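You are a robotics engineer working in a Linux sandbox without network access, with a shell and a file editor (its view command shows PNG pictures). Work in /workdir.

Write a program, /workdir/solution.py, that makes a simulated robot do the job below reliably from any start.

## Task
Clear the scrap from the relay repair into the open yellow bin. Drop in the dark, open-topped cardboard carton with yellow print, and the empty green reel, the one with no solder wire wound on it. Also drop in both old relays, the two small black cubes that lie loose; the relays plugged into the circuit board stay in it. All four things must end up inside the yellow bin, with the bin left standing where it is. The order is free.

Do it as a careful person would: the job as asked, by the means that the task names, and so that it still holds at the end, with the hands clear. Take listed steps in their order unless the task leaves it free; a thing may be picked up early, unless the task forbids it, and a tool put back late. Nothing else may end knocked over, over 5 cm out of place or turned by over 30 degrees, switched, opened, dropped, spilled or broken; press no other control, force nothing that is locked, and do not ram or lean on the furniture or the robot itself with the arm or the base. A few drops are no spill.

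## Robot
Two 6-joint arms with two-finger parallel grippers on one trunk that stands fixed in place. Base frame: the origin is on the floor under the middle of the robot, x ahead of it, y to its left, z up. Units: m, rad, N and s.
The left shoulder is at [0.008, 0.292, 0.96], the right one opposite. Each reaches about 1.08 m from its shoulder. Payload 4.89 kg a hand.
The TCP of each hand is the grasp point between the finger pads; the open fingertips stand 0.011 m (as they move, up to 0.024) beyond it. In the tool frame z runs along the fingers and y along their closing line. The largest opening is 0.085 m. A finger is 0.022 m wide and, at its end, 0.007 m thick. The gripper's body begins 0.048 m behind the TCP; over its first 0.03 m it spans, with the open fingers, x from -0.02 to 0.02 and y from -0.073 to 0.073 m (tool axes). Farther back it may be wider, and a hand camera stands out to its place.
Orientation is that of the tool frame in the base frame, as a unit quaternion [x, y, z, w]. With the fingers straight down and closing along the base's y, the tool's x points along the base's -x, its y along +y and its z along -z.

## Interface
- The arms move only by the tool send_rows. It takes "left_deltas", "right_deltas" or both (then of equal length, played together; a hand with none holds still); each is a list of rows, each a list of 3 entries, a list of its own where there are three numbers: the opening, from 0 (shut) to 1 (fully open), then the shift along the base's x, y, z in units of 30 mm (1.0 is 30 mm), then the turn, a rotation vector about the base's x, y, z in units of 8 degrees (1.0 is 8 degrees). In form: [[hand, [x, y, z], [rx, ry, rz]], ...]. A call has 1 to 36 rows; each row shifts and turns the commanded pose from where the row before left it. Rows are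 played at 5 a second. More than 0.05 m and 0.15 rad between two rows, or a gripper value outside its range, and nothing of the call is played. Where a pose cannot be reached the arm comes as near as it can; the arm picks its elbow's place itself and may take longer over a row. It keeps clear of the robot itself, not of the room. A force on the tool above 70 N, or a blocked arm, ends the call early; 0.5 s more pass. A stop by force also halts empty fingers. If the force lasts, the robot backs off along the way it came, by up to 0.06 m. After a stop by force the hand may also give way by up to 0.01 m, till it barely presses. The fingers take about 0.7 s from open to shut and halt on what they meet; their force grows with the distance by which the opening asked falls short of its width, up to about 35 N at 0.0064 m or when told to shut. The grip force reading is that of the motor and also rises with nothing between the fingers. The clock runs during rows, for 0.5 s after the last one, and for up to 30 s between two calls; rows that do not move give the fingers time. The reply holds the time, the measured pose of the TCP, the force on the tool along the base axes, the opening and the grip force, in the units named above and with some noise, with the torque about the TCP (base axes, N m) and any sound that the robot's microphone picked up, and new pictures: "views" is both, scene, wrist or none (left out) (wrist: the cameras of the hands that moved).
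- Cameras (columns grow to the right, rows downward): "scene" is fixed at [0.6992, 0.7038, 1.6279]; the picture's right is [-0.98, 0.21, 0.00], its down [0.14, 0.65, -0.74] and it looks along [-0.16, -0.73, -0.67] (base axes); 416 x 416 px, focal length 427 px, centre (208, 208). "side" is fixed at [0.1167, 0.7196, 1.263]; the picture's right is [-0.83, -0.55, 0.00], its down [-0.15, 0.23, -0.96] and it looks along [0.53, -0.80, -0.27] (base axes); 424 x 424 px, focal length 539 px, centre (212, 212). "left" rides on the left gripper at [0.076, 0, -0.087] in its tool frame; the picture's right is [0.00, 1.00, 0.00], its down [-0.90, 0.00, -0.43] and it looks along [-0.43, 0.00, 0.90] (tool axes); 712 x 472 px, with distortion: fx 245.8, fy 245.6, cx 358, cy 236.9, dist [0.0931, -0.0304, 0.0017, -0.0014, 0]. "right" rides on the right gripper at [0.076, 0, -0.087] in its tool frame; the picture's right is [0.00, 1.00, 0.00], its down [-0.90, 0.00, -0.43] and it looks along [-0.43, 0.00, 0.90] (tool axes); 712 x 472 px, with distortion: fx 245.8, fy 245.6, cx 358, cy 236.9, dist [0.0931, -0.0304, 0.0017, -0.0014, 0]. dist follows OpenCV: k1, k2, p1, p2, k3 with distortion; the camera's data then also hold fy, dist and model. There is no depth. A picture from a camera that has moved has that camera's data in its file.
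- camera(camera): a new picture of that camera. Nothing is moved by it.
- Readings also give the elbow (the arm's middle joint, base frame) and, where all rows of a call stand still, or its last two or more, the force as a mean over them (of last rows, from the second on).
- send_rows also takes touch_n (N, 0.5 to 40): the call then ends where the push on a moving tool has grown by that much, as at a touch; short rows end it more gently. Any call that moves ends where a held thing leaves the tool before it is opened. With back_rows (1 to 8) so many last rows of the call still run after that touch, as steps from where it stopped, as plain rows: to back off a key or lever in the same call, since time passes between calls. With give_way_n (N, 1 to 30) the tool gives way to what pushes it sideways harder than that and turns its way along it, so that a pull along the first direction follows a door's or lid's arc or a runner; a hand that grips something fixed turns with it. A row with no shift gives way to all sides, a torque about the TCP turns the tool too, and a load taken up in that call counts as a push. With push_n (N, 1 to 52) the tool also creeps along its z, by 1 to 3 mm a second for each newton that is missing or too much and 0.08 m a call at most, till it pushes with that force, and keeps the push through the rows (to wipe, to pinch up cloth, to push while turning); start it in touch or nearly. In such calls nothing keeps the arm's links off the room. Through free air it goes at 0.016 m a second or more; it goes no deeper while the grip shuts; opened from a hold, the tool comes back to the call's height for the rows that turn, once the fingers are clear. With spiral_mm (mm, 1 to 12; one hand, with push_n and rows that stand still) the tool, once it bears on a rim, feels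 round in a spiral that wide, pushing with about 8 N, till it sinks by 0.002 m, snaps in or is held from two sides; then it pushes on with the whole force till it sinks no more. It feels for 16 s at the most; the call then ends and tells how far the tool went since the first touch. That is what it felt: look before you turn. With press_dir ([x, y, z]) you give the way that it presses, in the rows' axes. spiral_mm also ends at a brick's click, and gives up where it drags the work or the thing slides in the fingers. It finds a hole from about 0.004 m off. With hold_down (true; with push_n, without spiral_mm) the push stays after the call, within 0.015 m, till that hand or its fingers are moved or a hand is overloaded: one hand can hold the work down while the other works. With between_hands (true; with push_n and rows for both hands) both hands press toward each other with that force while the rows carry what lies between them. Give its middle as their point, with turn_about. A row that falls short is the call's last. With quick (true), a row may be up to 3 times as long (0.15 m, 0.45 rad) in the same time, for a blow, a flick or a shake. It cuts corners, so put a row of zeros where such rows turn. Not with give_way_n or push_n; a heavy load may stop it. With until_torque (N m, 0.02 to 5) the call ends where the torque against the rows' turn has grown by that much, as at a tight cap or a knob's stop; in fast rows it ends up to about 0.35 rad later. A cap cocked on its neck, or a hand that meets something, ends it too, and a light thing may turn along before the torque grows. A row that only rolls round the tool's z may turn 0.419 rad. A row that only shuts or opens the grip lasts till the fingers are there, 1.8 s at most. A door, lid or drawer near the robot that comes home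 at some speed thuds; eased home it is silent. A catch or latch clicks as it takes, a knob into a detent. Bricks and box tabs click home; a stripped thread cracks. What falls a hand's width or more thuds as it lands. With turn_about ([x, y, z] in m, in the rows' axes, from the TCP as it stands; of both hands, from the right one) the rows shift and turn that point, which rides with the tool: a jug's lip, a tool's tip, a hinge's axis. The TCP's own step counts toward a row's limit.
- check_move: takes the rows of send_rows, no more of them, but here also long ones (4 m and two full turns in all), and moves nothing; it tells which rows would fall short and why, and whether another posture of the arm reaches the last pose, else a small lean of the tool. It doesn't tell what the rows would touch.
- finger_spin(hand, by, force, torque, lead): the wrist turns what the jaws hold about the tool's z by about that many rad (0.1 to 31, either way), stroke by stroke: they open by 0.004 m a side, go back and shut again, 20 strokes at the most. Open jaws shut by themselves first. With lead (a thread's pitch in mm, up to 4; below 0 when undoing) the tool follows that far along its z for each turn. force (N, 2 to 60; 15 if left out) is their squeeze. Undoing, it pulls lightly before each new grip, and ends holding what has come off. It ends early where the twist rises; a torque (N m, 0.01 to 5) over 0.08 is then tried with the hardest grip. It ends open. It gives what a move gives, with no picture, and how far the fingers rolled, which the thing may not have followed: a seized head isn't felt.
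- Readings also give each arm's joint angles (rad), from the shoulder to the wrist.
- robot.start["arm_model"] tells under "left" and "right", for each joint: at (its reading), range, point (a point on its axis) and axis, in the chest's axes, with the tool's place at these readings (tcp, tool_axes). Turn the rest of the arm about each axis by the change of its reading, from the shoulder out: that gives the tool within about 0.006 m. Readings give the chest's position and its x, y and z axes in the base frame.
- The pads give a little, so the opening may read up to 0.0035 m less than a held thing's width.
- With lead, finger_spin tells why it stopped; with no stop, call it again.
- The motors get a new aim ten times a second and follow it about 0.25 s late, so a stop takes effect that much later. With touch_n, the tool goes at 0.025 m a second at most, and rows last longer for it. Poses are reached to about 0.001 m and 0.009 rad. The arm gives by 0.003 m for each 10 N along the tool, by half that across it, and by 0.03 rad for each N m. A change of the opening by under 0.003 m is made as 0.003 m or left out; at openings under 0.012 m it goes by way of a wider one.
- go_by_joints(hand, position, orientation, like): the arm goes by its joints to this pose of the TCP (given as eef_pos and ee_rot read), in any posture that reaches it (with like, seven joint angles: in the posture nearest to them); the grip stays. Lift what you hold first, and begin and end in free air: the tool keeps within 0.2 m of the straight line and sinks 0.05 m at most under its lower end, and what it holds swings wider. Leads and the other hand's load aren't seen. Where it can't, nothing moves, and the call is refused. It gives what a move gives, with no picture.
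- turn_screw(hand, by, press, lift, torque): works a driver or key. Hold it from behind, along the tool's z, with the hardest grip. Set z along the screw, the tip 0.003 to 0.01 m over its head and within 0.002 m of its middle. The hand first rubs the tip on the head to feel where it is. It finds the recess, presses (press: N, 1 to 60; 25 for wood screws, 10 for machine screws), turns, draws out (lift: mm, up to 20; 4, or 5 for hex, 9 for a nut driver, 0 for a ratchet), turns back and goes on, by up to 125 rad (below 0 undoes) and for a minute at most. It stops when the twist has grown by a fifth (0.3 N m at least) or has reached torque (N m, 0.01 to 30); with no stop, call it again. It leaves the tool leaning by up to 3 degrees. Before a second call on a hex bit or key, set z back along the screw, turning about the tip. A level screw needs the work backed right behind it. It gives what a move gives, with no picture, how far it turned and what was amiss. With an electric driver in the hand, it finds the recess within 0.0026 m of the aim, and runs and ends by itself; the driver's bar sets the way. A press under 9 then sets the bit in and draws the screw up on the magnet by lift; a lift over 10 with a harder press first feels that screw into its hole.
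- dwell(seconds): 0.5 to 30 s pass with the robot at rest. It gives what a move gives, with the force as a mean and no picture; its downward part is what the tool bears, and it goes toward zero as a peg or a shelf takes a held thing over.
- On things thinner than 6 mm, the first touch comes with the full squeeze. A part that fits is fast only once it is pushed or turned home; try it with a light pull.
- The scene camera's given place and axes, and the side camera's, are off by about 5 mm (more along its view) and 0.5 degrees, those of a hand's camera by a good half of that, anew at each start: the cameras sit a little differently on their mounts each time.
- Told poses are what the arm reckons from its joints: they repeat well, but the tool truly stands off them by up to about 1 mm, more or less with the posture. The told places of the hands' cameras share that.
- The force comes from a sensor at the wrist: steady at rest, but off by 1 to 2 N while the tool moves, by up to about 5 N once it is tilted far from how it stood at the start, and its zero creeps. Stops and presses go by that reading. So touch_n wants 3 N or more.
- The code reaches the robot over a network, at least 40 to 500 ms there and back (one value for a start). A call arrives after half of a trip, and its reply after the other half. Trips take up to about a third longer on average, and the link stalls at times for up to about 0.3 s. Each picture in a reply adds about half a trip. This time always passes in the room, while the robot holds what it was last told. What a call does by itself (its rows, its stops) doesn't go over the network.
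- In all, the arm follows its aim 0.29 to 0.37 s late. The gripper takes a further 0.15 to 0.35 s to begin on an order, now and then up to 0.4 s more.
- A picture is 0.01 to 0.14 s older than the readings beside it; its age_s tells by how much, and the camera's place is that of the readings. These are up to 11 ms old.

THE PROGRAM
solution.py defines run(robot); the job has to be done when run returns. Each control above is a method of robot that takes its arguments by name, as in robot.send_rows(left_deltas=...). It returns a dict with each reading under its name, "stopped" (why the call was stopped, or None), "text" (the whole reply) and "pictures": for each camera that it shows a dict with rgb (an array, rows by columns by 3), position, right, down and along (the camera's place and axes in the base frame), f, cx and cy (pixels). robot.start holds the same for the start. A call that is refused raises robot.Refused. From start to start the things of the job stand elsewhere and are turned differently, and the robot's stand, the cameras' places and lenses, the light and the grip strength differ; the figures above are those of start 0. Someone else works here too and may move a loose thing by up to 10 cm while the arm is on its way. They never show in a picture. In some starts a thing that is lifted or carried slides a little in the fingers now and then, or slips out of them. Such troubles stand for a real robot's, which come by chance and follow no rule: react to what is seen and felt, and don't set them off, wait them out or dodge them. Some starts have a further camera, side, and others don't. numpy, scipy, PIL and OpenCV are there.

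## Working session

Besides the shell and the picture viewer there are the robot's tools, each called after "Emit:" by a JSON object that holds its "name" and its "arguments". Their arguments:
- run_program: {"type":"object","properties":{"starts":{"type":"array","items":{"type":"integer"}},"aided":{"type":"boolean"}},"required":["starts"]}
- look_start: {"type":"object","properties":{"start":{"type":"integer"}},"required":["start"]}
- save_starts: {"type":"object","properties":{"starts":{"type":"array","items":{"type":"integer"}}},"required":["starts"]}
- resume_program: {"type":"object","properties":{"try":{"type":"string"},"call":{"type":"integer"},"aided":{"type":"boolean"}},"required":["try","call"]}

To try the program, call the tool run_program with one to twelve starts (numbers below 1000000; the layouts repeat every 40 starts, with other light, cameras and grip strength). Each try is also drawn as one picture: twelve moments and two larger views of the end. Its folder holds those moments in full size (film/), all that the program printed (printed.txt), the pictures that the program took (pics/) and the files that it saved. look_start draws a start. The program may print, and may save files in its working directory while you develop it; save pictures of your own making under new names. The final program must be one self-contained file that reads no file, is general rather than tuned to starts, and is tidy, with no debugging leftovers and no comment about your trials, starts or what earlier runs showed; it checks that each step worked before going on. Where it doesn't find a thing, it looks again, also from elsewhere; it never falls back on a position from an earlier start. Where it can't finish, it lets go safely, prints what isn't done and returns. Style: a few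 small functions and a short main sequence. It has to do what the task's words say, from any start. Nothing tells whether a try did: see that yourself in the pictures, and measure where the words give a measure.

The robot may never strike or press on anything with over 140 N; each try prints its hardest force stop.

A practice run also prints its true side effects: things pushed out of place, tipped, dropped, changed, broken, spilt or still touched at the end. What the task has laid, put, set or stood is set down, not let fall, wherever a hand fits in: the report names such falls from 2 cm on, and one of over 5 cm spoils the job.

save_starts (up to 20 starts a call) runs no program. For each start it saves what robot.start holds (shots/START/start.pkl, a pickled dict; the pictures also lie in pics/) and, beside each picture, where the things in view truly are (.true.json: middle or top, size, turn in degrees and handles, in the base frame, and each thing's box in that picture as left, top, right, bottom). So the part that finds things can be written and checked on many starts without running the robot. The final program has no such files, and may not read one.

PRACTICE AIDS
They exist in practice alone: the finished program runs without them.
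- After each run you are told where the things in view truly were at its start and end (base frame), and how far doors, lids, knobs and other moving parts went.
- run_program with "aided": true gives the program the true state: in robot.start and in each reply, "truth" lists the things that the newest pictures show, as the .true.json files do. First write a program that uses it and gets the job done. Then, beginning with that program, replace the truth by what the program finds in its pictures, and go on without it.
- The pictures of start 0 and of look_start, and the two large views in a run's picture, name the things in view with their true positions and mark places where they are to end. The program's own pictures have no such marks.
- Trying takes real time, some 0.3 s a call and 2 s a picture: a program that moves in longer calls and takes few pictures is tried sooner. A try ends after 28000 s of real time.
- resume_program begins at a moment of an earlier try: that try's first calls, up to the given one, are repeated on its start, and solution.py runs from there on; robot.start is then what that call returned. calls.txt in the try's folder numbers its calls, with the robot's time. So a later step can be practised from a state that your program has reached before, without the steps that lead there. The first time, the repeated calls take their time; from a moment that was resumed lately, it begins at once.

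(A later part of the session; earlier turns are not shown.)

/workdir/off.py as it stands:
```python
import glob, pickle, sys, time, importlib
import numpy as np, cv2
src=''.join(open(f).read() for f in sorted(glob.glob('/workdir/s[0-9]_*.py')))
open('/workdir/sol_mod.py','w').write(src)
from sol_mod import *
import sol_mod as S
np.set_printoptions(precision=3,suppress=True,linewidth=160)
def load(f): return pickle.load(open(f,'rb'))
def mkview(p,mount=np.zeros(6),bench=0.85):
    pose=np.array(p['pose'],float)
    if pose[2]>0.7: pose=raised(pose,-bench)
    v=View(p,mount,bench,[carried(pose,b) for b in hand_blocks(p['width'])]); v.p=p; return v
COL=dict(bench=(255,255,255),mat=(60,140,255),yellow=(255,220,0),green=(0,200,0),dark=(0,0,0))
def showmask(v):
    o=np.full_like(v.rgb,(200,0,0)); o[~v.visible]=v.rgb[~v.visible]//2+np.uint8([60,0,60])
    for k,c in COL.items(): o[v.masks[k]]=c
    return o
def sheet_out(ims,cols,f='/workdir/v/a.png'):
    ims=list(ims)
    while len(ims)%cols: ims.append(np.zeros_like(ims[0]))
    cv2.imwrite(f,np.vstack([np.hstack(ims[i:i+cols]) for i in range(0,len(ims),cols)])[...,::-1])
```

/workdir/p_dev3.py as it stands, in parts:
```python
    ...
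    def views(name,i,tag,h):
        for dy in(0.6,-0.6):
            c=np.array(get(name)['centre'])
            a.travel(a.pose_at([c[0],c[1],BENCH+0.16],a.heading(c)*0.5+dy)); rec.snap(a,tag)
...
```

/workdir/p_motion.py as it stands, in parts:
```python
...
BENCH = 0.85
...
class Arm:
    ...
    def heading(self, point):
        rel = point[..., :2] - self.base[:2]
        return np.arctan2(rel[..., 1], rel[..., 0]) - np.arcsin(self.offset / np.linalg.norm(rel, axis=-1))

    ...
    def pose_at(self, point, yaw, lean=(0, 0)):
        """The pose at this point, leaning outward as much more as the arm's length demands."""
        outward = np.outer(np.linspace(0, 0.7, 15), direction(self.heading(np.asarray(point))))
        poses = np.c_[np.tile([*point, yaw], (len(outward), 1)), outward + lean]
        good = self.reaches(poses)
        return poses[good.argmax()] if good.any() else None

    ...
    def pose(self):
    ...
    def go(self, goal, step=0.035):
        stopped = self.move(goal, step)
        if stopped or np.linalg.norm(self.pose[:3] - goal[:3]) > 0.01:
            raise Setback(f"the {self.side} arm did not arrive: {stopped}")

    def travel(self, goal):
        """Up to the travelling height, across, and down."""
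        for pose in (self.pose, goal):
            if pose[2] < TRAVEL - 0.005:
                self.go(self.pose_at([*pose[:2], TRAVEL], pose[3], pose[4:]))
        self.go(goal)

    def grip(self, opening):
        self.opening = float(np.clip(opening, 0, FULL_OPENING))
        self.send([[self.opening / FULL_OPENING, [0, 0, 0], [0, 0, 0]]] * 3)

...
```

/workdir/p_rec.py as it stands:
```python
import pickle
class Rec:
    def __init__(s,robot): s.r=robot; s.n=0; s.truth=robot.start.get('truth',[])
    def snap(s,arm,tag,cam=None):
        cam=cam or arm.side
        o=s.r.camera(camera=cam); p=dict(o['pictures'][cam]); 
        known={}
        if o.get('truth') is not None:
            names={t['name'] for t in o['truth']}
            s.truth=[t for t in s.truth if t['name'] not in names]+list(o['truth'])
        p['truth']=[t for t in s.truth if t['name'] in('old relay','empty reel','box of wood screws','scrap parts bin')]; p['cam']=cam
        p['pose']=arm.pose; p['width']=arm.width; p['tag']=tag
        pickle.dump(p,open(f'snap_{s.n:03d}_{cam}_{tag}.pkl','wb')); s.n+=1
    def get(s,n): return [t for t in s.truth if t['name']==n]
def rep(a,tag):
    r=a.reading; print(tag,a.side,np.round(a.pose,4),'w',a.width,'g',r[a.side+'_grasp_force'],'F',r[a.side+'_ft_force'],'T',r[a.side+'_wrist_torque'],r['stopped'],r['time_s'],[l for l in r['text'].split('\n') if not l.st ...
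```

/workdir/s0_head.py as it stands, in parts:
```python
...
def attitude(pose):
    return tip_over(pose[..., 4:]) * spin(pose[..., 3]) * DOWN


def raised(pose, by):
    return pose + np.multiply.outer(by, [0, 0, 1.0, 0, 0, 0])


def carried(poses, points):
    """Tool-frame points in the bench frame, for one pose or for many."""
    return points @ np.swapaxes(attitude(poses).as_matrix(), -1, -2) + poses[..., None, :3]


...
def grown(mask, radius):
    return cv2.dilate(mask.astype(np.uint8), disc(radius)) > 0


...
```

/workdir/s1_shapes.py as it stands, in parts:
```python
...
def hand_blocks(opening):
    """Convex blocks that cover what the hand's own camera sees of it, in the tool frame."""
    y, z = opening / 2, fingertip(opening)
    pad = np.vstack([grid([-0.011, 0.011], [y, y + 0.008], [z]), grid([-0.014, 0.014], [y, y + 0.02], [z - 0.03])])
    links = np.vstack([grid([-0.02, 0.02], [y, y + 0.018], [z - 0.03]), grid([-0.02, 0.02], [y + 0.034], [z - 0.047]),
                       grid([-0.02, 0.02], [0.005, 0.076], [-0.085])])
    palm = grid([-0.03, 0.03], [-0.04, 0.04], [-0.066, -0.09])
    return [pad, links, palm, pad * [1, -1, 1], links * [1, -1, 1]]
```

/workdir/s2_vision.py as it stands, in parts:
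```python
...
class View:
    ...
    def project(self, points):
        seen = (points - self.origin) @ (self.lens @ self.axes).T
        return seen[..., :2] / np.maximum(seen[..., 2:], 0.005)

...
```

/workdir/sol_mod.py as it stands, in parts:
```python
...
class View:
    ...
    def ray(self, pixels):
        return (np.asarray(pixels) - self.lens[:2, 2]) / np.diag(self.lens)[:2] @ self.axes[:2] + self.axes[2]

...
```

View /workdir/v/a.png

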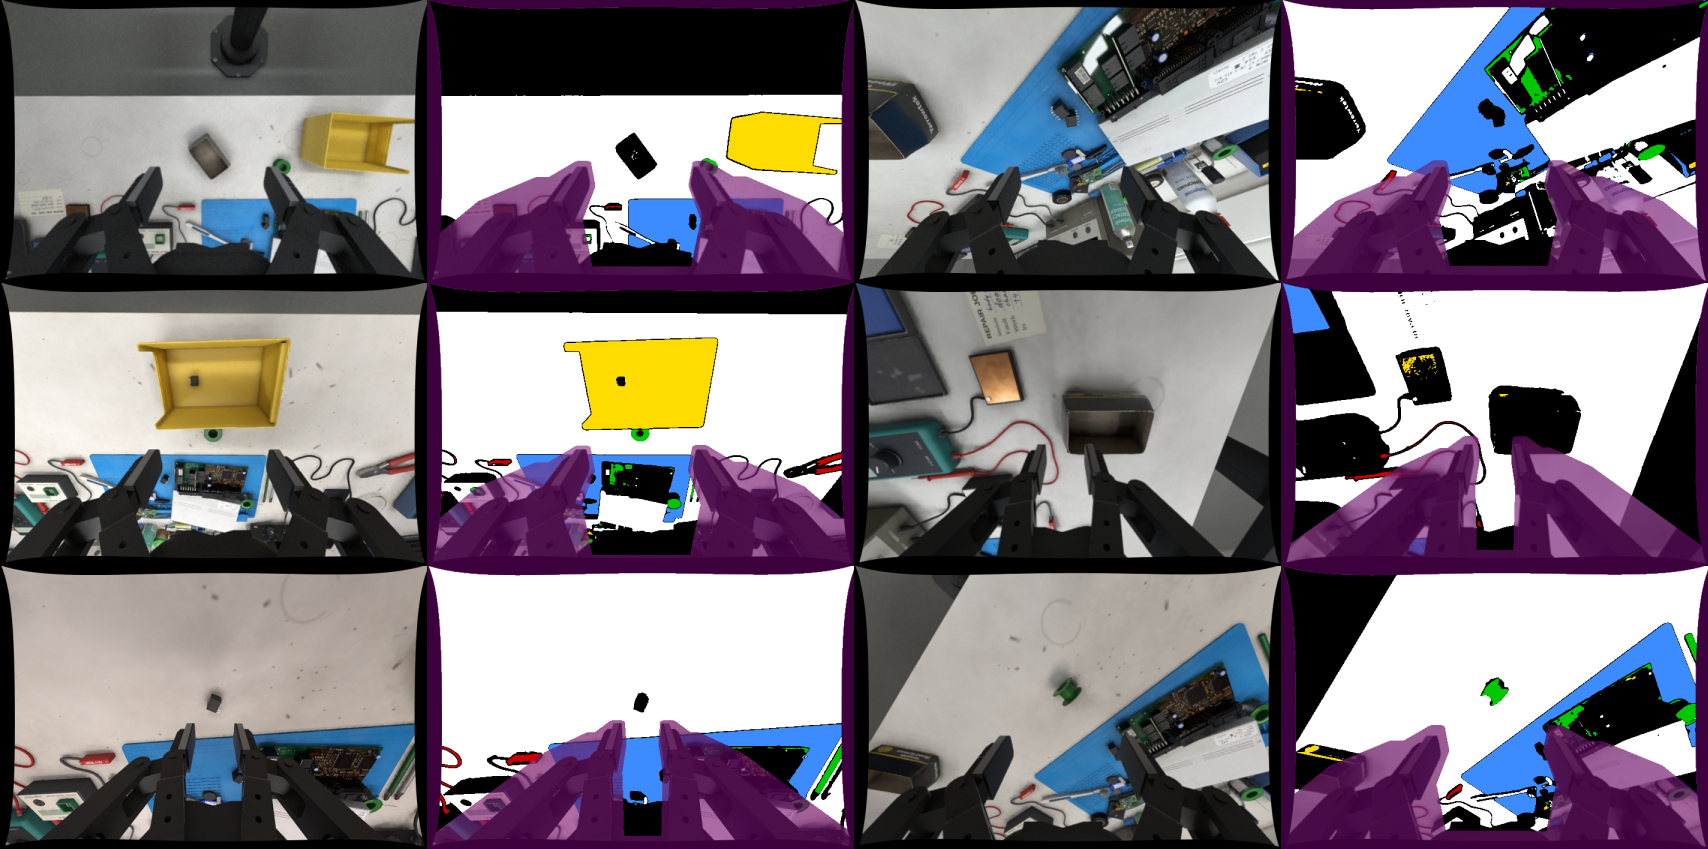

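```bash
cd /workdir; sed -i 's/palm = grid(\[-0.03, 0.03\], \[-0.04, 0.04\], \[-0.066, -0.09\])/palm = grid([-0.03, 0.03], [-0.04, 0.04], [-0.055, -0.09])/' s1_shapes.py
cat > p_dev4.py <<'E'
def run(robot):
    rec=Rec(robot); L,R=Arm(robot,'left'),Arm(robot,'right')
    for a in(L,R): a.go(np.array([0.42,1.25*a.base[1],1.18,0,0,0]))
    for a,s in((R,-1),(L,1)):
        for x,y,z,yaw,lean in [(0.58,0.42,1.21,0,0),(0.72,0.38,1.18,0.6,0),(0.68,0.24,1.16,-0.9,0),(0.76,0.08,1.10,0,0.3),(0.68,0.12,1.17,0.4,-0.3)]:
            a.go(a.pose_at([x,s*y,z],s*yaw,(lean,0))); rec.snap(a,'survey')
        if a is R:
            for dy in(0.5,-0.5):
                c=np.array(rec.get('box of wood screws')[0]['centre'])
                a.travel(a.pose_at([c[0],c[1],BENCH+0.17],a.heading(c)+dy)); rec.snap(a,'carton')
            a.go(np.array([0.42,1.25*a.base[1],1.18,0,0,0]))
    a=L
    for name,tag,h,dys in(('empty reel','reel',0.15,(0.5,-0.5)),('old relay','relay',0.10,(0.9,0.1))):
        for dy in dys:
            c=np.array(rec.get(name)[0]['centre']); yaw=a.heading(c)+dy
            p=a.pose_at([c[0],c[1],BENCH+h],yaw)
            (a.travel if dy==dys[0] else a.go)(p); rec.snap(a,tag)
    a.grip(0.032)
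    for k in range(2):
        c=np.array(min(rec.get('old relay'),key=lambda t:t['centre'][0])['centre']); a.go(a.pose_at([c[0]-0.005,c[1],BENCH+0.08],-0.09))
    rec.snap(a,'relayhover')
    b=rec.get('scrap parts bin')[0]
    a.travel(a.pose_at([*(np.array(b['centre'][:2])+[0.03,0]),BENCH+0.2],0)); rec.snap(a,'bin')
    a.go(a.pose_at([0.3,0.5,1.2],0)); rec.snap(a,'end','scene')
E
cat p_motion.py p_rec.py p_dev4.py > solution.py
```

```text
(no output)
```

Emit:
{"name": "run_program", "arguments": {"starts": [41,44,46,49,56,62,73,78,99,114], "aided": true}}

```text
start 41: the program ran to its end; ended at 74 s after 50 calls; force stops 0; side effects: none; picture: runs/007_start41/film.png
truly, at the start (base frame, m): box of wood screws middle [0.511, -0.206, 0.876], turned -56.0 degrees; scrap parts bin middle [0.534, 0.304, 0.9], turned -160.0 degrees; empty reel middle [0.553, 0.059, 0.862], turned -66.0 degrees; old relay middle [0.794, -0.054, 0.861], turned 15.0 degrees; old relay middle [0.816, -0.052, 0.861], turned -135.0 degrees; red test clip middle [0.762, -0.278, 0.858], turned -90.0 degrees
truly, at the end (base frame, m): box of wood screws middle [0.511, -0.206, 0.876], turned -56.0 degrees; scrap parts bin middle [0.534, 0.304, 0.9], turned -160.0 degrees; empty reel middle [0.553, 0.059, 0.862], turned -66.0 degrees; old relay middle [0.794, -0.054, 0.861], turned 15.0 degrees; old relay middle [0.816, -0.052, 0.861], turned -135.0 degrees
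truly, parts that move: test key slides from 0 (shut) to 2 (open) mm: -0 at the start, -0 to -0 on the way, -0 at the end; meter dial turns from 0 (shut) to 120 (open) degrees: 0 at the start, 0 to 0 on the way, 0 at the end; volt dial turns from 0 (shut) to 270 (open) degrees: 0 at the start, 0 to 0 on the way, 0 at the end; key ring turns from -70 (shut) to 70 (open) degrees: -0 at the start, -0 to -0 on the way, -0 at the end; black tweezers leg turns from 0 (shut) to 2 (open) degrees: -0 at the start, -0 to -0 on the way, -0 at the end; cover flap turns from 0 (shut) to 110 (open) degrees: -0 at the start, -0 to -0 on the way, -0 at the end; preheater power key slides from 0 (shut) to 2 (open) mm: -0 at the start, -0 to -0 on the way, -0 at the end; station power key slides from 0 (shut) to 2 (open) mm: -0 at the start, -0 to -0 on the way, -0 at the end

start 44: the program ran to its end; ended at 69 s after 50 calls; force stops 0; side effects: none; picture: runs/007_start44/film.png
truly, at the start (base frame, m): box of wood screws middle [0.589, -0.174, 0.876], turned -109.0 degrees; scrap parts bin middle [0.527, 0.211, 0.9], turned -75.0 degrees; empty reel middle [0.688, -0.205, 0.862], turned 145.0 degrees; old relay middle [0.794, -0.053, 0.861], turned 15.0 degrees; old relay middle [0.816, -0.051, 0.861], turned -135.0 degrees; new relay middle [0.786, 0.047, 0.863], turned -96.0 degrees; new relay middle [0.806, 0.045, 0.863], turned -96.0 degrees; control board middle [0.815, 0.069, 0.869], turned -96.0 degrees; lacquer brush middle [0.848, 0.228, 0.854], turned 2.0 degrees
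truly, at the end (base frame, m): box of wood screws middle [0.589, -0.174, 0.876], turned -109.0 degrees; scrap parts bin middle [0.527, 0.211, 0.9], turned -75.0 degrees; empty reel middle [0.688, -0.205, 0.862], turned 145.0 degrees; old relay middle [0.794, -0.053, 0.861], turned 15.0 degrees; old relay middle [0.816, -0.051, 0.861], turned -135.0 degrees
truly, parts that move: test key slides from 0 (shut) to 2 (open) mm: -0 at the start, -0 to -0 on the way, -0 at the end; meter dial turns from 0 (shut) to 120 (open) degrees: 0 at the start, 0 to 0 on the way, 0 at the end; volt dial turns from 0 (shut) to 270 (open) degrees: 0 at the start, 0 to 0 on the way, 0 at the end; key ring turns from -70 (shut) to 70 (open) degrees: -0 at the start, -0 to -0 on the way, -0 at the end; black tweezers leg turns from 0 (shut) to 2 (open) degrees: -0 at the start, -0 to -0 on the way, -0 at the end; cover flap turns from 0 (shut) to 110 (open) degrees: -0 at the start, -0 to -0 on the way, -0 at the end; preheater power key slides from 0 (shut) to 2 (open) mm: -0 at the start, -0 to -0 on the way, -0 at the end; station power key slides from 0 (shut) to 2 (open) mm: -0 at the start, -0 to -0 on the way, -0 at the end

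start 46: the program ran to its end; ended at 85 s after 50 calls; force stops 0; side effects: none; picture: runs/007_start46/film.png
truly, at the start (base frame, m): box of wood screws middle [0.76, -0.008, 0.876], turned -174.0 degrees; scrap parts bin middle [0.641, 0.404, 0.9], turned -73.0 degrees; empty reel middle [0.692, 0.154, 0.862], turned -111.0 degrees; old relay middle [0.894, 0.046, 0.861], turned 15.0 degrees; old relay middle [0.916, 0.048, 0.861], turned -135.0 degrees
truly, at the end (base frame, m): box of wood screws middle [0.76, -0.008, 0.876], turned -174.0 degrees; scrap parts bin middle [0.641, 0.404, 0.9], turned -73.0 degrees; empty reel middle [0.692, 0.154, 0.862], turned -111.0 degrees; old relay middle [0.894, 0.046, 0.861], turned 15.0 degrees; old relay middle [0.916, 0.048, 0.861], turned -135.0 degrees
truly, parts that move: test key slides from 0 (shut) to 2 (open) mm: -0 at the start, -0 to -0 on the way, -0 at the end; meter dial turns from 0 (shut) to 120 (open) degrees: 0 at the start, 0 to 0 on the way, 0 at the end; cover flap turns from 0 (shut) to 110 (open) degrees: -0 at the start, -0 to -0 on the way, -0 at the end; key ring turns from -70 (shut) to 70 (open) degrees: -0 at the start, -0 to -0 on the way, -0 at the end; preheater power key slides from 0 (shut) to 2 (open) mm: -0 at the start, -0 to -0 on the way, -0 at the end

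start 49: the program ran to its end; ended at 82 s after 50 calls; force stops 0; side effects: none; picture: runs/007_start49/film.png
truly, at the start (base frame, m): box of wood screws middle [0.572, -0.234, 0.876], turned -118.0 degrees; scrap parts bin middle [0.587, 0.444, 0.9], turned 86.0 degrees; empty reel middle [0.494, -0.009, 0.862], turned -123.0 degrees; old relay middle [0.794, 0.046, 0.861], turned 15.0 degrees; old relay middle [0.816, 0.048, 0.861], turned -135.0 degrees; red test clip middle [0.762, -0.178, 0.858], turned -90.0 degrees
truly, at the end (base frame, m): box of wood screws middle [0.572, -0.234, 0.876], turned -118.0 degrees; scrap parts bin middle [0.587, 0.444, 0.9], turned 86.0 degrees; empty reel middle [0.494, -0.009, 0.862], turned -123.0 degrees; old relay middle [0.794, 0.046, 0.861], turned 15.0 degrees; old relay middle [0.816, 0.048, 0.861], turned -135.0 degrees
truly, parts that move: test key slides from 0 (shut) to 2 (open) mm: -0 at the start, -0 to -0 on the way, -0 at the end; meter dial turns from 0 (shut) to 120 (open) degrees: 0 at the start, 0 to 0 on the way, 0 at the end; volt dial turns from 0 (shut) to 270 (open) degrees: 0 at the start, 0 to 0 on the way, 0 at the end; black tweezers leg turns from 0 (shut) to 2 (open) degrees: -0 at the start, -0 to -0 on the way, -0 at the end; spray button slides from 0 (shut) to 3 (open) mm: -0 at the start, -0 to -0 on the way, -0 at the end; key ring turns from -70 (shut) to 70 (open) degrees: -0 at the start, -0 to -0 on the way, -0 at the end; cover flap turns from 0 (shut) to 110 (open) degrees: -0 at the start, -0 to -0 on the way, -0 at the end; station power key slides from 0 (shut) to 2 (open) mm: -0 at the start, -0 to -0 on the way, -0 at the end

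start 56: the program ran to its end; ended at 73 s after 50 calls; force stops 0; side effects: none; picture: runs/007_start56/film.png
truly, at the start (base frame, m): box of wood screws middle [0.501, -0.286, 0.876], turned 10.0 degrees; scrap parts bin middle [0.637, 0.082, 0.9], turned -17.0 degrees; empty reel middle [0.695, -0.232, 0.862], turned 99.0 degrees; old relay middle [0.794, -0.053, 0.861], turned 15.0 degrees; old relay middle [0.816, -0.051, 0.861], turned -135.0 degrees; red test clip middle [0.762, -0.278, 0.858], turned -90.0 degrees
truly, at the end (base frame, m): box of wood screws middle [0.501, -0.286, 0.876], turned 10.0 degrees; scrap parts bin middle [0.637, 0.082, 0.9], turned -17.0 degrees; empty reel middle [0.695, -0.232, 0.862], turned 99.0 degrees; old relay middle [0.794, -0.053, 0.861], turned 15.0 degrees; old relay middle [0.816, -0.051, 0.861], turned -135.0 degrees
truly, parts that move: test key slides from 0 (shut) to 2 (open) mm: -0 at the start, -0 to -0 on the way, -0 at the end; meter dial turns from 0 (shut) to 120 (open) degrees: 0 at the start, 0 to 0 on the way, 0 at the end; volt dial turns from 0 (shut) to 270 (open) degrees: 0 at the start, 0 to 0 on the way, 0 at the end; key ring turns from -70 (shut) to 70 (open) degrees: -0 at the start, -0 to -0 on the way, -0 at the end; black tweezers leg turns from 0 (shut) to 2 (open) degrees: -0 at the start, -0 to -0 on the way, -0 at the end; cover flap turns from 0 (shut) to 110 (open) degrees: -0 at the start, -0 to -0 on the way, -0 at the end; preheater power key slides from 0 (shut) to 2 (open) mm: -0 at the start, -0 to -0 on the way, -0 at the end; station power key slides from 0 (shut) to 2 (open) mm: -0 at the start, -0 to -0 on the way, -0 at the end

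start 62: the program ran to its end; ended at 78 s after 50 calls; force stops 0; side effects: none; picture: runs/007_start62/film.png
truly, at the start (base frame, m): box of wood screws middle [0.663, -0.191, 0.876], turned -104.0 degrees; scrap parts bin middle [0.627, 0.264, 0.9], turned -112.0 degrees; empty reel middle [0.76, -0.16, 0.862], turned -3.0 degrees; old relay middle [0.894, 0.046, 0.861], turned 15.0 degrees; old relay middle [0.916, 0.048, 0.861], turned -135.0 degrees
truly, at the end (base frame, m): box of wood screws middle [0.663, -0.191, 0.876], turned -104.0 degrees; scrap parts bin middle [0.627, 0.264, 0.9], turned -112.0 degrees; empty reel middle [0.76, -0.16, 0.862], turned -3.0 degrees; old relay middle [0.894, 0.046, 0.861], turned 15.0 degrees; old relay middle [0.916, 0.048, 0.861], turned -135.0 degrees
truly, parts that move: test key slides from 0 (shut) to 2 (open) mm: -0 at the start, -0 to -0 on the way, -0 at the end; meter dial turns from 0 (shut) to 120 (open) degrees: 0 at the start, 0 to 0 on the way, 0 at the end; cover flap turns from 0 (shut) to 110 (open) degrees: -0 at the start, -0 to -0 on the way, -0 at the end; black tweezers leg turns from 0 (shut) to 2 (open) degrees: -0 at the start, -0 to -0 on the way, -0 at the end; key ring turns from -70 (shut) to 70 (open) degrees: -0 at the start, -0 to -0 on the way, -0 at the end

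start 73: the program ran to its end; ended at 76 s after 50 calls; force stops 0; side effects: none; picture: runs/007_start73/film.png
truly, at the start (base frame, m): box of wood screws middle [0.735, -0.042, 0.876], turned -88.0 degrees; scrap parts bin middle [0.673, 0.35, 0.9], turned -77.0 degrees; empty reel middle [0.531, -0.165, 0.862], turned -87.0 degrees; old relay middle [0.844, 0.046, 0.861], turned 15.0 degrees; old relay middle [0.866, 0.048, 0.861], turned -135.0 degrees; red test clip middle [0.812, -0.178, 0.858], turned -90.0 degrees
truly, at the end (base frame, m): box of wood screws middle [0.735, -0.042, 0.876], turned -88.0 degrees; scrap parts bin middle [0.673, 0.35, 0.9], turned -77.0 degrees; empty reel middle [0.531, -0.165, 0.862], turned -87.0 degrees; old relay middle [0.844, 0.046, 0.861], turned 15.0 degrees; old relay middle [0.866, 0.048, 0.861], turned -135.0 degrees
truly, parts that move: test key slides from 0 (shut) to 2 (open) mm: -0 at the start, -0 to -0 on the way, -0 at the end; meter dial turns from 0 (shut) to 120 (open) degrees: 0 at the start, 0 to 0 on the way, 0 at the end; black tweezers leg turns from 0 (shut) to 2 (open) degrees: -0 at the start, -0 to -0 on the way, -0 at the end; key ring turns from -70 (shut) to 70 (open) degrees: -0 at the start, -0 to -0 on the way, -0 at the end; cover flap turns from 0 (shut) to 110 (open) degrees: -0 at the start, -0 to -0 on the way, -0 at the end; station power key slides from 0 (shut) to 2 (open) mm: -0 at the start, -0 to -0 on the way, -0 at the end

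start 78: the program ran to its end; ended at 90 s after 50 calls; force stops 0; side effects: none; picture: runs/007_start78/film.png
truly, at the start (base frame, m): box of wood screws middle [0.635, -0.503, 0.876], turned -158.0 degrees; scrap parts bin middle [0.57, 0.145, 0.9], turned 74.0 degrees; empty reel middle [0.652, -0.142, 0.862], turned 48.0 degrees; old relay middle [0.794, -0.053, 0.861], turned 15.0 degrees; old relay middle [0.816, -0.051, 0.861], turned -135.0 degrees
truly, at the end (base frame, m): box of wood screws middle [0.635, -0.503, 0.876], turned -158.0 degrees; scrap parts bin middle [0.57, 0.145, 0.9], turned 74.0 degrees; empty reel middle [0.652, -0.142, 0.862], turned 48.0 degrees; old relay middle [0.794, -0.053, 0.861], turned 15.0 degrees; old relay middle [0.816, -0.051, 0.861], turned -135.0 degrees
truly, parts that move: test key slides from 0 (shut) to 2 (open) mm: -0 at the start, -0 to -0 on the way, -0 at the end; meter dial turns from 0 (shut) to 120 (open) degrees: 0 at the start, 0 to 0 on the way, 0 at the end; volt dial turns from 0 (shut) to 270 (open) degrees: 0 at the start, 0 to 0 on the way, 0 at the end; key ring turns from -70 (shut) to 70 (open) degrees: -0 at the start, -0 to -0 on the way, -0 at the end; black tweezers leg turns from 0 (shut) to 2 (open) degrees: -0 at the start, -0 to -0 on the way, -0 at the end; cover flap turns from 0 (shut) to 110 (open) degrees: -0 at the start, -0 to -0 on the way, -0 at the end; preheater power key slides from 0 (shut) to 2 (open) mm: -0 at the start, -0 to -0 on the way, -0 at the end; station power key slides from 0 (shut) to 2 (open) mm: -0 at the start, -0 to -0 on the way, -0 at the end

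start 99: the program ran to its end; ended at 81 s after 50 calls; force stops 0; side effects: none; picture: runs/007_start99/film.png
truly, at the start (base frame, m): box of wood screws middle [0.656, -0.145, 0.876], turned -84.0 degrees; scrap parts bin middle [0.555, 0.149, 0.9], turned 149.0 degrees; empty reel middle [0.473, -0.119, 0.862], turned -96.0 degrees; old relay middle [0.794, -0.004, 0.861], turned 15.0 degrees; old relay middle [0.816, -0.002, 0.861], turned -135.0 degrees; new relay middle [0.786, 0.097, 0.863], turned -96.0 degrees
truly, at the end (base frame, m): box of wood screws middle [0.656, -0.145, 0.876], turned -84.0 degrees; scrap parts bin middle [0.555, 0.149, 0.9], turned 149.0 degrees; empty reel middle [0.473, -0.119, 0.862], turned -96.0 degrees; old relay middle [0.794, -0.004, 0.861], turned 15.0 degrees; old relay middle [0.816, -0.002, 0.861], turned -135.0 degrees
truly, parts that move: test key slides from 0 (shut) to 2 (open) mm: -0 at the start, -0 to -0 on the way, -0 at the end; meter dial turns from 0 (shut) to 120 (open) degrees: 0 at the start, 0 to 0 on the way, 0 at the end; black tweezers leg turns from 0 (shut) to 2 (open) degrees: -0 at the start, -0 to -0 on the way, -0 at the end; station power key slides from 0 (shut) to 2 (open) mm: -0 at the start, -0 to -0 on the way, -0 at the end; heat dial turns from 0 (shut) to 270 (open) degrees: 108 at the start, 108 to 108 on the way, 108 at the end; cover flap turns from 0 (shut) to 110 (open) degrees: -0 at the start, -0 to -0 on the way, -0 at the end; key ring turns from -70 (shut) to 70 (open) degrees: -0 at the start, -0 to -0 on the way, -0 at the end

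start 114: the program ran to its end; ended at 87 s after 50 calls; force stops 0; side effects: none; picture: runs/007_start114/film.png
truly, at the start (base frame, m): box of wood screws middle [0.706, -0.241, 0.876], turned 11.0 degrees; scrap parts bin middle [0.699, 0.199, 0.9], turned -4.0 degrees; empty reel middle [0.604, -0.261, 0.862], turned -119.0 degrees; old relay middle [0.894, -0.053, 0.861], turned 15.0 degrees; old relay middle [0.916, -0.051, 0.861], turned -135.0 degrees
truly, at the end (base frame, m): box of wood screws middle [0.706, -0.241, 0.876], turned 11.0 degrees; scrap parts bin middle [0.699, 0.199, 0.9], turned -4.0 degrees; empty reel middle [0.604, -0.261, 0.862], turned -119.0 degrees; old relay middle [0.894, -0.053, 0.861], turned 15.0 degrees; old relay middle [0.916, -0.051, 0.861], turned -135.0 degrees
truly, parts that move: test key slides from 0 (shut) to 2 (open) mm: -0 at the start, -0 to -0 on the way, -0 at the end; cover flap turns from 0 (shut) to 110 (open) degrees: -0 at the start, -0 to -0 on the way, -0 at the end; preheater power key slides from 0 (shut) to 2 (open) mm: -0 at the start, -0 to -0 on the way, -0 at the end; black tweezers leg turns from 0 (shut) to 2 (open) degrees: -0 at the start, -0 to -0 on the way, -0 at the end; key ring turns from -70 (shut) to 70 (open) degrees: -0 at the start, -0 to -0 on the way, -0 at the end; station power key slides from 0 (shut) to 2 (open) mm: -0 at the start, -0 to -0 on the way, -0 at the end
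```

```bash
cd /workdir; cat > s3_calib.py <<'E'


def matched_rays(views):
    """For features that two views share: the views' numbers, the rays in the cameras' own axes, and if they lie on bare bench."""
    sift, features = cv2.SIFT_create(contrastThreshold=0.015), []
    for view in views:
        spots, codes = sift.detectAndCompute(cv2.cvtColor(view.rgb, cv2.COLOR_RGB2GRAY), (~grown(~view.visible, 4)).astype(np.uint8))
        pixels = np.array([spot.pt for spot in spots]) - 0.25
        bare = cv2.blur(view.masks["bench"].astype(np.float32), (25, 25))[tuple(pixels.astype(int).T[::-1])] > 0.85
        features.append((view.ray(pixels) @ view.axes.T, bare, codes))
    found = [((i, j), (a[0][best.queryIdx], b[0][best.trainIdx]), a[1][best.queryIdx])
             for (i, a), (j, b) in itertools.combinations(enumerate(features), 2)
             for best, second in cv2.BFMatcher().knnMatch(a[2], b[2], k=2) if best.distance < 0.75 * second.distance]
    return map(np.array, zip(*found))


def calibrate(views, cameras):
    """From overlapping views: how each hand's camera sits off its told place, and the height of the bench."""
    pairs, rays, bare = matched_rays(views)
    axes, origins = np.array([view.axes for view in views]), np.array([view.origin for view in views])
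    spread = np.array([0.003] * 3 + [0.005] * 3)

    def meet(errors):
        mounts = (errors.reshape(2, 6) * spread)[cameras]
        starts = (origins + np.einsum("vi,vij->vj", mounts[:, :3], axes))[pairs]
        ways = np.einsum("pki,pkij->pkj", rays, (Rotation.from_rotvec(-mounts[:, 3:]).as_matrix() @ axes)[pairs])
        ways /= np.linalg.norm(ways, axis=2, keepdims=True)
        normal, base = np.cross(ways[:, 0], ways[:, 1]), starts[:, 1] - starts[:, 0]
        sine = np.linalg.norm(normal, axis=1) + 1e-9
        depth = (np.cross(base, ways[:, 1]) * normal).sum(1) / sine**2
        miss = (base * normal).sum(1) / sine / np.maximum(depth, 0.1) * views[0].lens[0, 0]
        return miss, (depth > 0.1) & (depth < 1.2) & (sine > 0.15), starts[:, 0, 2] + ways[:, 0, 2] * depth

    miss, usable, _ = meet(np.zeros(12))
    usable &= np.abs(miss) < 12
    errors = least_squares(lambda e: np.r_[meet(e)[0][usable], e / 2], np.zeros(12), loss="soft_l1", f_scale=0.5).x
    miss, usable, heights = meet(errors)
    heights = heights[usable & bare & (np.abs(miss) < 1)]
    level = heights[(np.abs(heights - heights[:, None]) < 0.004).sum(1).argmax()]
    return errors.reshape(2, 6) * spread, float(np.median(heights[np.abs(heights - level) < 0.005]))
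E
cat > t.py <<'E'
from off import *
ims=[]; out={}
for d in sorted(glob.glob('runs/007*'))+sorted(glob.glob('runs/004*')):
    ps=[load(f) for f in sorted(glob.glob(d+'/snap*survey.pkl'))]
    t=time.time(); vs=[mkview(p) for p in ps]; cams=np.array([p['cam']=='right' for p in ps],int)
    m,b=calibrate(vs,cams); out[d]=(m,b+0.85)
    pr,ra,ba=matched_rays(vs)
    print(d,len(pr),ba.sum(),np.round(m*1000,1).tolist(),round(b*1000,1),round(time.time()-t,1))
    if '007' in d:
      for k in(0,5):
        v=mkview(ps[k],m[cams[k]],0.85+b); pose=raised(np.array(ps[k]['pose']),-0.85-b)
        im=np.hstack([cv2.resize(v.rgb[268:318,x:x+50],None,fx=4,fy=4,interpolation=cv2.INTER_CUBIC) for x in(235,430)])
        for y,x0,o in((-1,235,0),(1,430,200)):
          for x,yy in((0.011,0.0427),(0.011,0.0497),(-0.011,0.0427)):
            q=(v.project(carried(pose,np.array([[x,y*yy,0.011]])))[0]-[x0,268]+.5)*4+[o,0]; cv2.circle(im,tuple(q.astype(int)),2,(255,0,255),-1)
        ims.append(im)
pickle.dump(out,open('calib.pkl','wb'))
sheet_out(ims,4)
E
python3 t.py
```

```text
runs/007_start114 1891 398 [[-0.2, 1.0, -2.2, -2.9, 0.2, 5.5], [1.5, 2.3, -1.8, 1.7, -3.2, -2.2]] -1.0 4.4
runs/007_start41 2519 606 [[-1.5, 2.3, 2.9, 5.0, -3.4, 1.7], [-0.3, -3.4, 1.4, 1.5, 3.4, -3.1]] -0.8 3.8
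runs/007_start44 2584 665 [[2.4, 2.0, -1.7, -1.4, 1.7, -0.1], [2.0, -1.4, 0.3, -1.2, -3.3, 0.1]] -0.8 4.0
runs/007_start46 2200 539 [[-1.2, -1.2, -2.1, -5.5, -1.3, 2.0], [-0.0, 2.8, -2.3, -2.8, 2.2, 0.5]] -1.2 3.2
runs/007_start49 2342 641 [[0.2, -1.1, -0.0, -3.6, -1.7, -0.7], [3.4, -2.4, 3.6, -3.9, 5.4, -3.9]] -3.1 4.1
runs/007_start56 2366 575 [[1.7, 4.7, -1.9, -3.0, 1.4, -4.4], [0.1, -1.3, 2.9, -1.6, 6.8, 3.0]] 0.8 4.9
runs/007_start62 2327 582 [[0.9, -0.7, 0.9, -2.7, -1.1, 3.3], [-0.3, 1.4, -4.6, -1.8, -0.9, 7.0]] -0.5 4.6
runs/007_start73 2416 570 [[2.5, 2.9, -2.0, 3.9, 2.9, 2.5], [2.7, 1.8, 4.2, -1.5, 4.4, 1.1]] 0.7 5.1
runs/007_start78 2618 608 [[-2.5, -1.6, 0.1, -5.1, 0.1, -4.6], [-0.8, 2.8, -5.1, 7.0, -2.1, -3.1]] -2.9 5.2
runs/007_start99 2483 467 [[3.0, 4.6, -0.9, 4.4, -1.2, -11.2], [0.4, 0.7, -1.8, 0.1, 2.3, -9.3]] 1.3 4.0
runs/004_start0 2241 597 [[1.4, -0.9, -1.6, -4.8, 4.0, -4.1], [2.8, -1.6, -3.0, 1.7, 2.3, 1.8]] 0.4 3.3
runs/004_start3 1912 360 [[0.1, 2.2, 1.6, -1.4, 2.5, -2.3], [2.0, -2.0, -3.0, -3.5, 2.7, -3.6]] 0.6 3.2
runs/004_start8 2316 472 [[-0.3, -0.4, -2.4, 0.5, 1.2, -2.3], [0.9, 0.0, -0.4, 1.6, 4.2, -2.3]] -0.2 3.4
```

View /workdir/v/a.png

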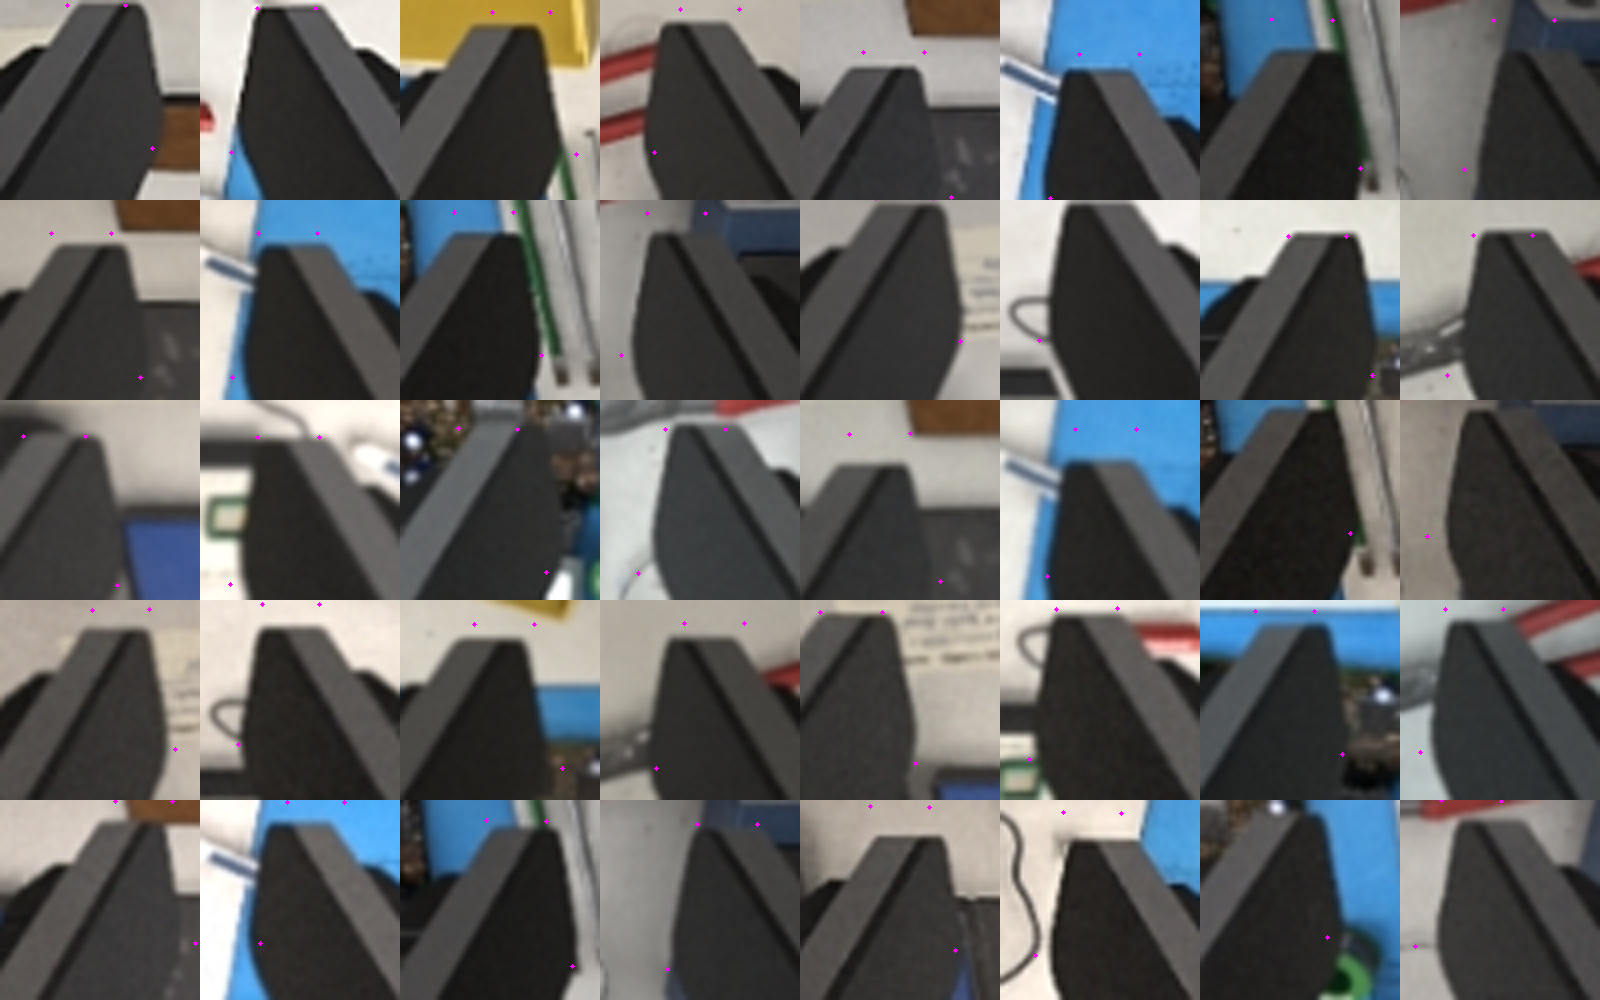

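```bash
cd /workdir; cat > t.py <<'E'
from off import *
for d in ['runs/007_start99','runs/007_start49']:
    for f in sorted(glob.glob(d+'/snap*survey.pkl')):
        p=load(f); pose=np.array(p['pose']); R=attitude(pose)
        A=np.array([p['right'],p['down'],p['along']])
        print(f[-22:],1000*R.inv().apply(p['position']-pose[:3]),1000*R.inv().apply(A[2]),p['age_s'])
E
python3 t.py
```

```text
p_000_right_survey.pkl [ 75.945   0.136 -86.298] [-432.002   -0.065  901.788] 0.034
p_001_right_survey.pkl [ 76.636   0.568 -86.608] [-432.085   -0.964  901.79 ] 0.048
p_002_right_survey.pkl [ 75.245  -0.507 -86.374] [-429.621    0.057  902.991] 0.043
p_003_right_survey.pkl [ 75.584   0.439 -85.656] [-430.45    -1.762  902.678] 0.021
p_004_right_survey.pkl [ 75.578   0.451 -86.407] [-430.274    0.045  902.728] 0.038
ap_007_left_survey.pkl [ 77.173   1.188 -85.341] [-431.907   -2.747  901.932] 0.046
ap_008_left_survey.pkl [ 76.542   1.491 -86.12 ] [-429.379   -0.567  903.173] 0.023
ap_009_left_survey.pkl [ 77.889  -0.344 -86.041] [-432.065    0.896  901.777] 0.042
ap_010_left_survey.pkl [ 77.803   1.072 -86.67 ] [-430.923   -2.123  902.362] 0.039
ap_011_left_survey.pkl [ 75.935   0.669 -85.579] [-428.046   -0.799  903.723] 0.039
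p_000_right_survey.pkl [ 75.417  -0.617 -85.947] [-431.919    1.019  901.835] 0.042
p_001_right_survey.pkl [ 75.447  -0.406 -86.244] [-430.429    1.163  902.654] 0.038
p_002_right_survey.pkl [ 76.437  -0.553 -86.237] [-431.715   -0.103  901.979] 0.033
p_003_right_survey.pkl [ 75.996  -0.755 -86.738] [-431.158    1.537  902.23 ] 0.018
p_004_right_survey.pkl [ 75.934  -0.393 -86.715] [-430.157    0.574  902.714] 0.017
ap_007_left_survey.pkl [ 76.212   1.767 -85.536] [-432.121   -1.877  901.731] 0.03
ap_008_left_survey.pkl [ 75.222   1.031 -85.832] [-429.713   -0.519  903.004] 0.049
ap_009_left_survey.pkl [ 76.787   0.498 -86.199] [-429.323    0.748  903.182] 0.024
ap_010_left_survey.pkl [ 76.42    1.531 -86.03 ] [-430.448   -1.264  902.523] 0.03
ap_011_left_survey.pkl [ 74.967   1.13  -86.32 ] [-429.233   -0.538  903.21 ] 0.035
```

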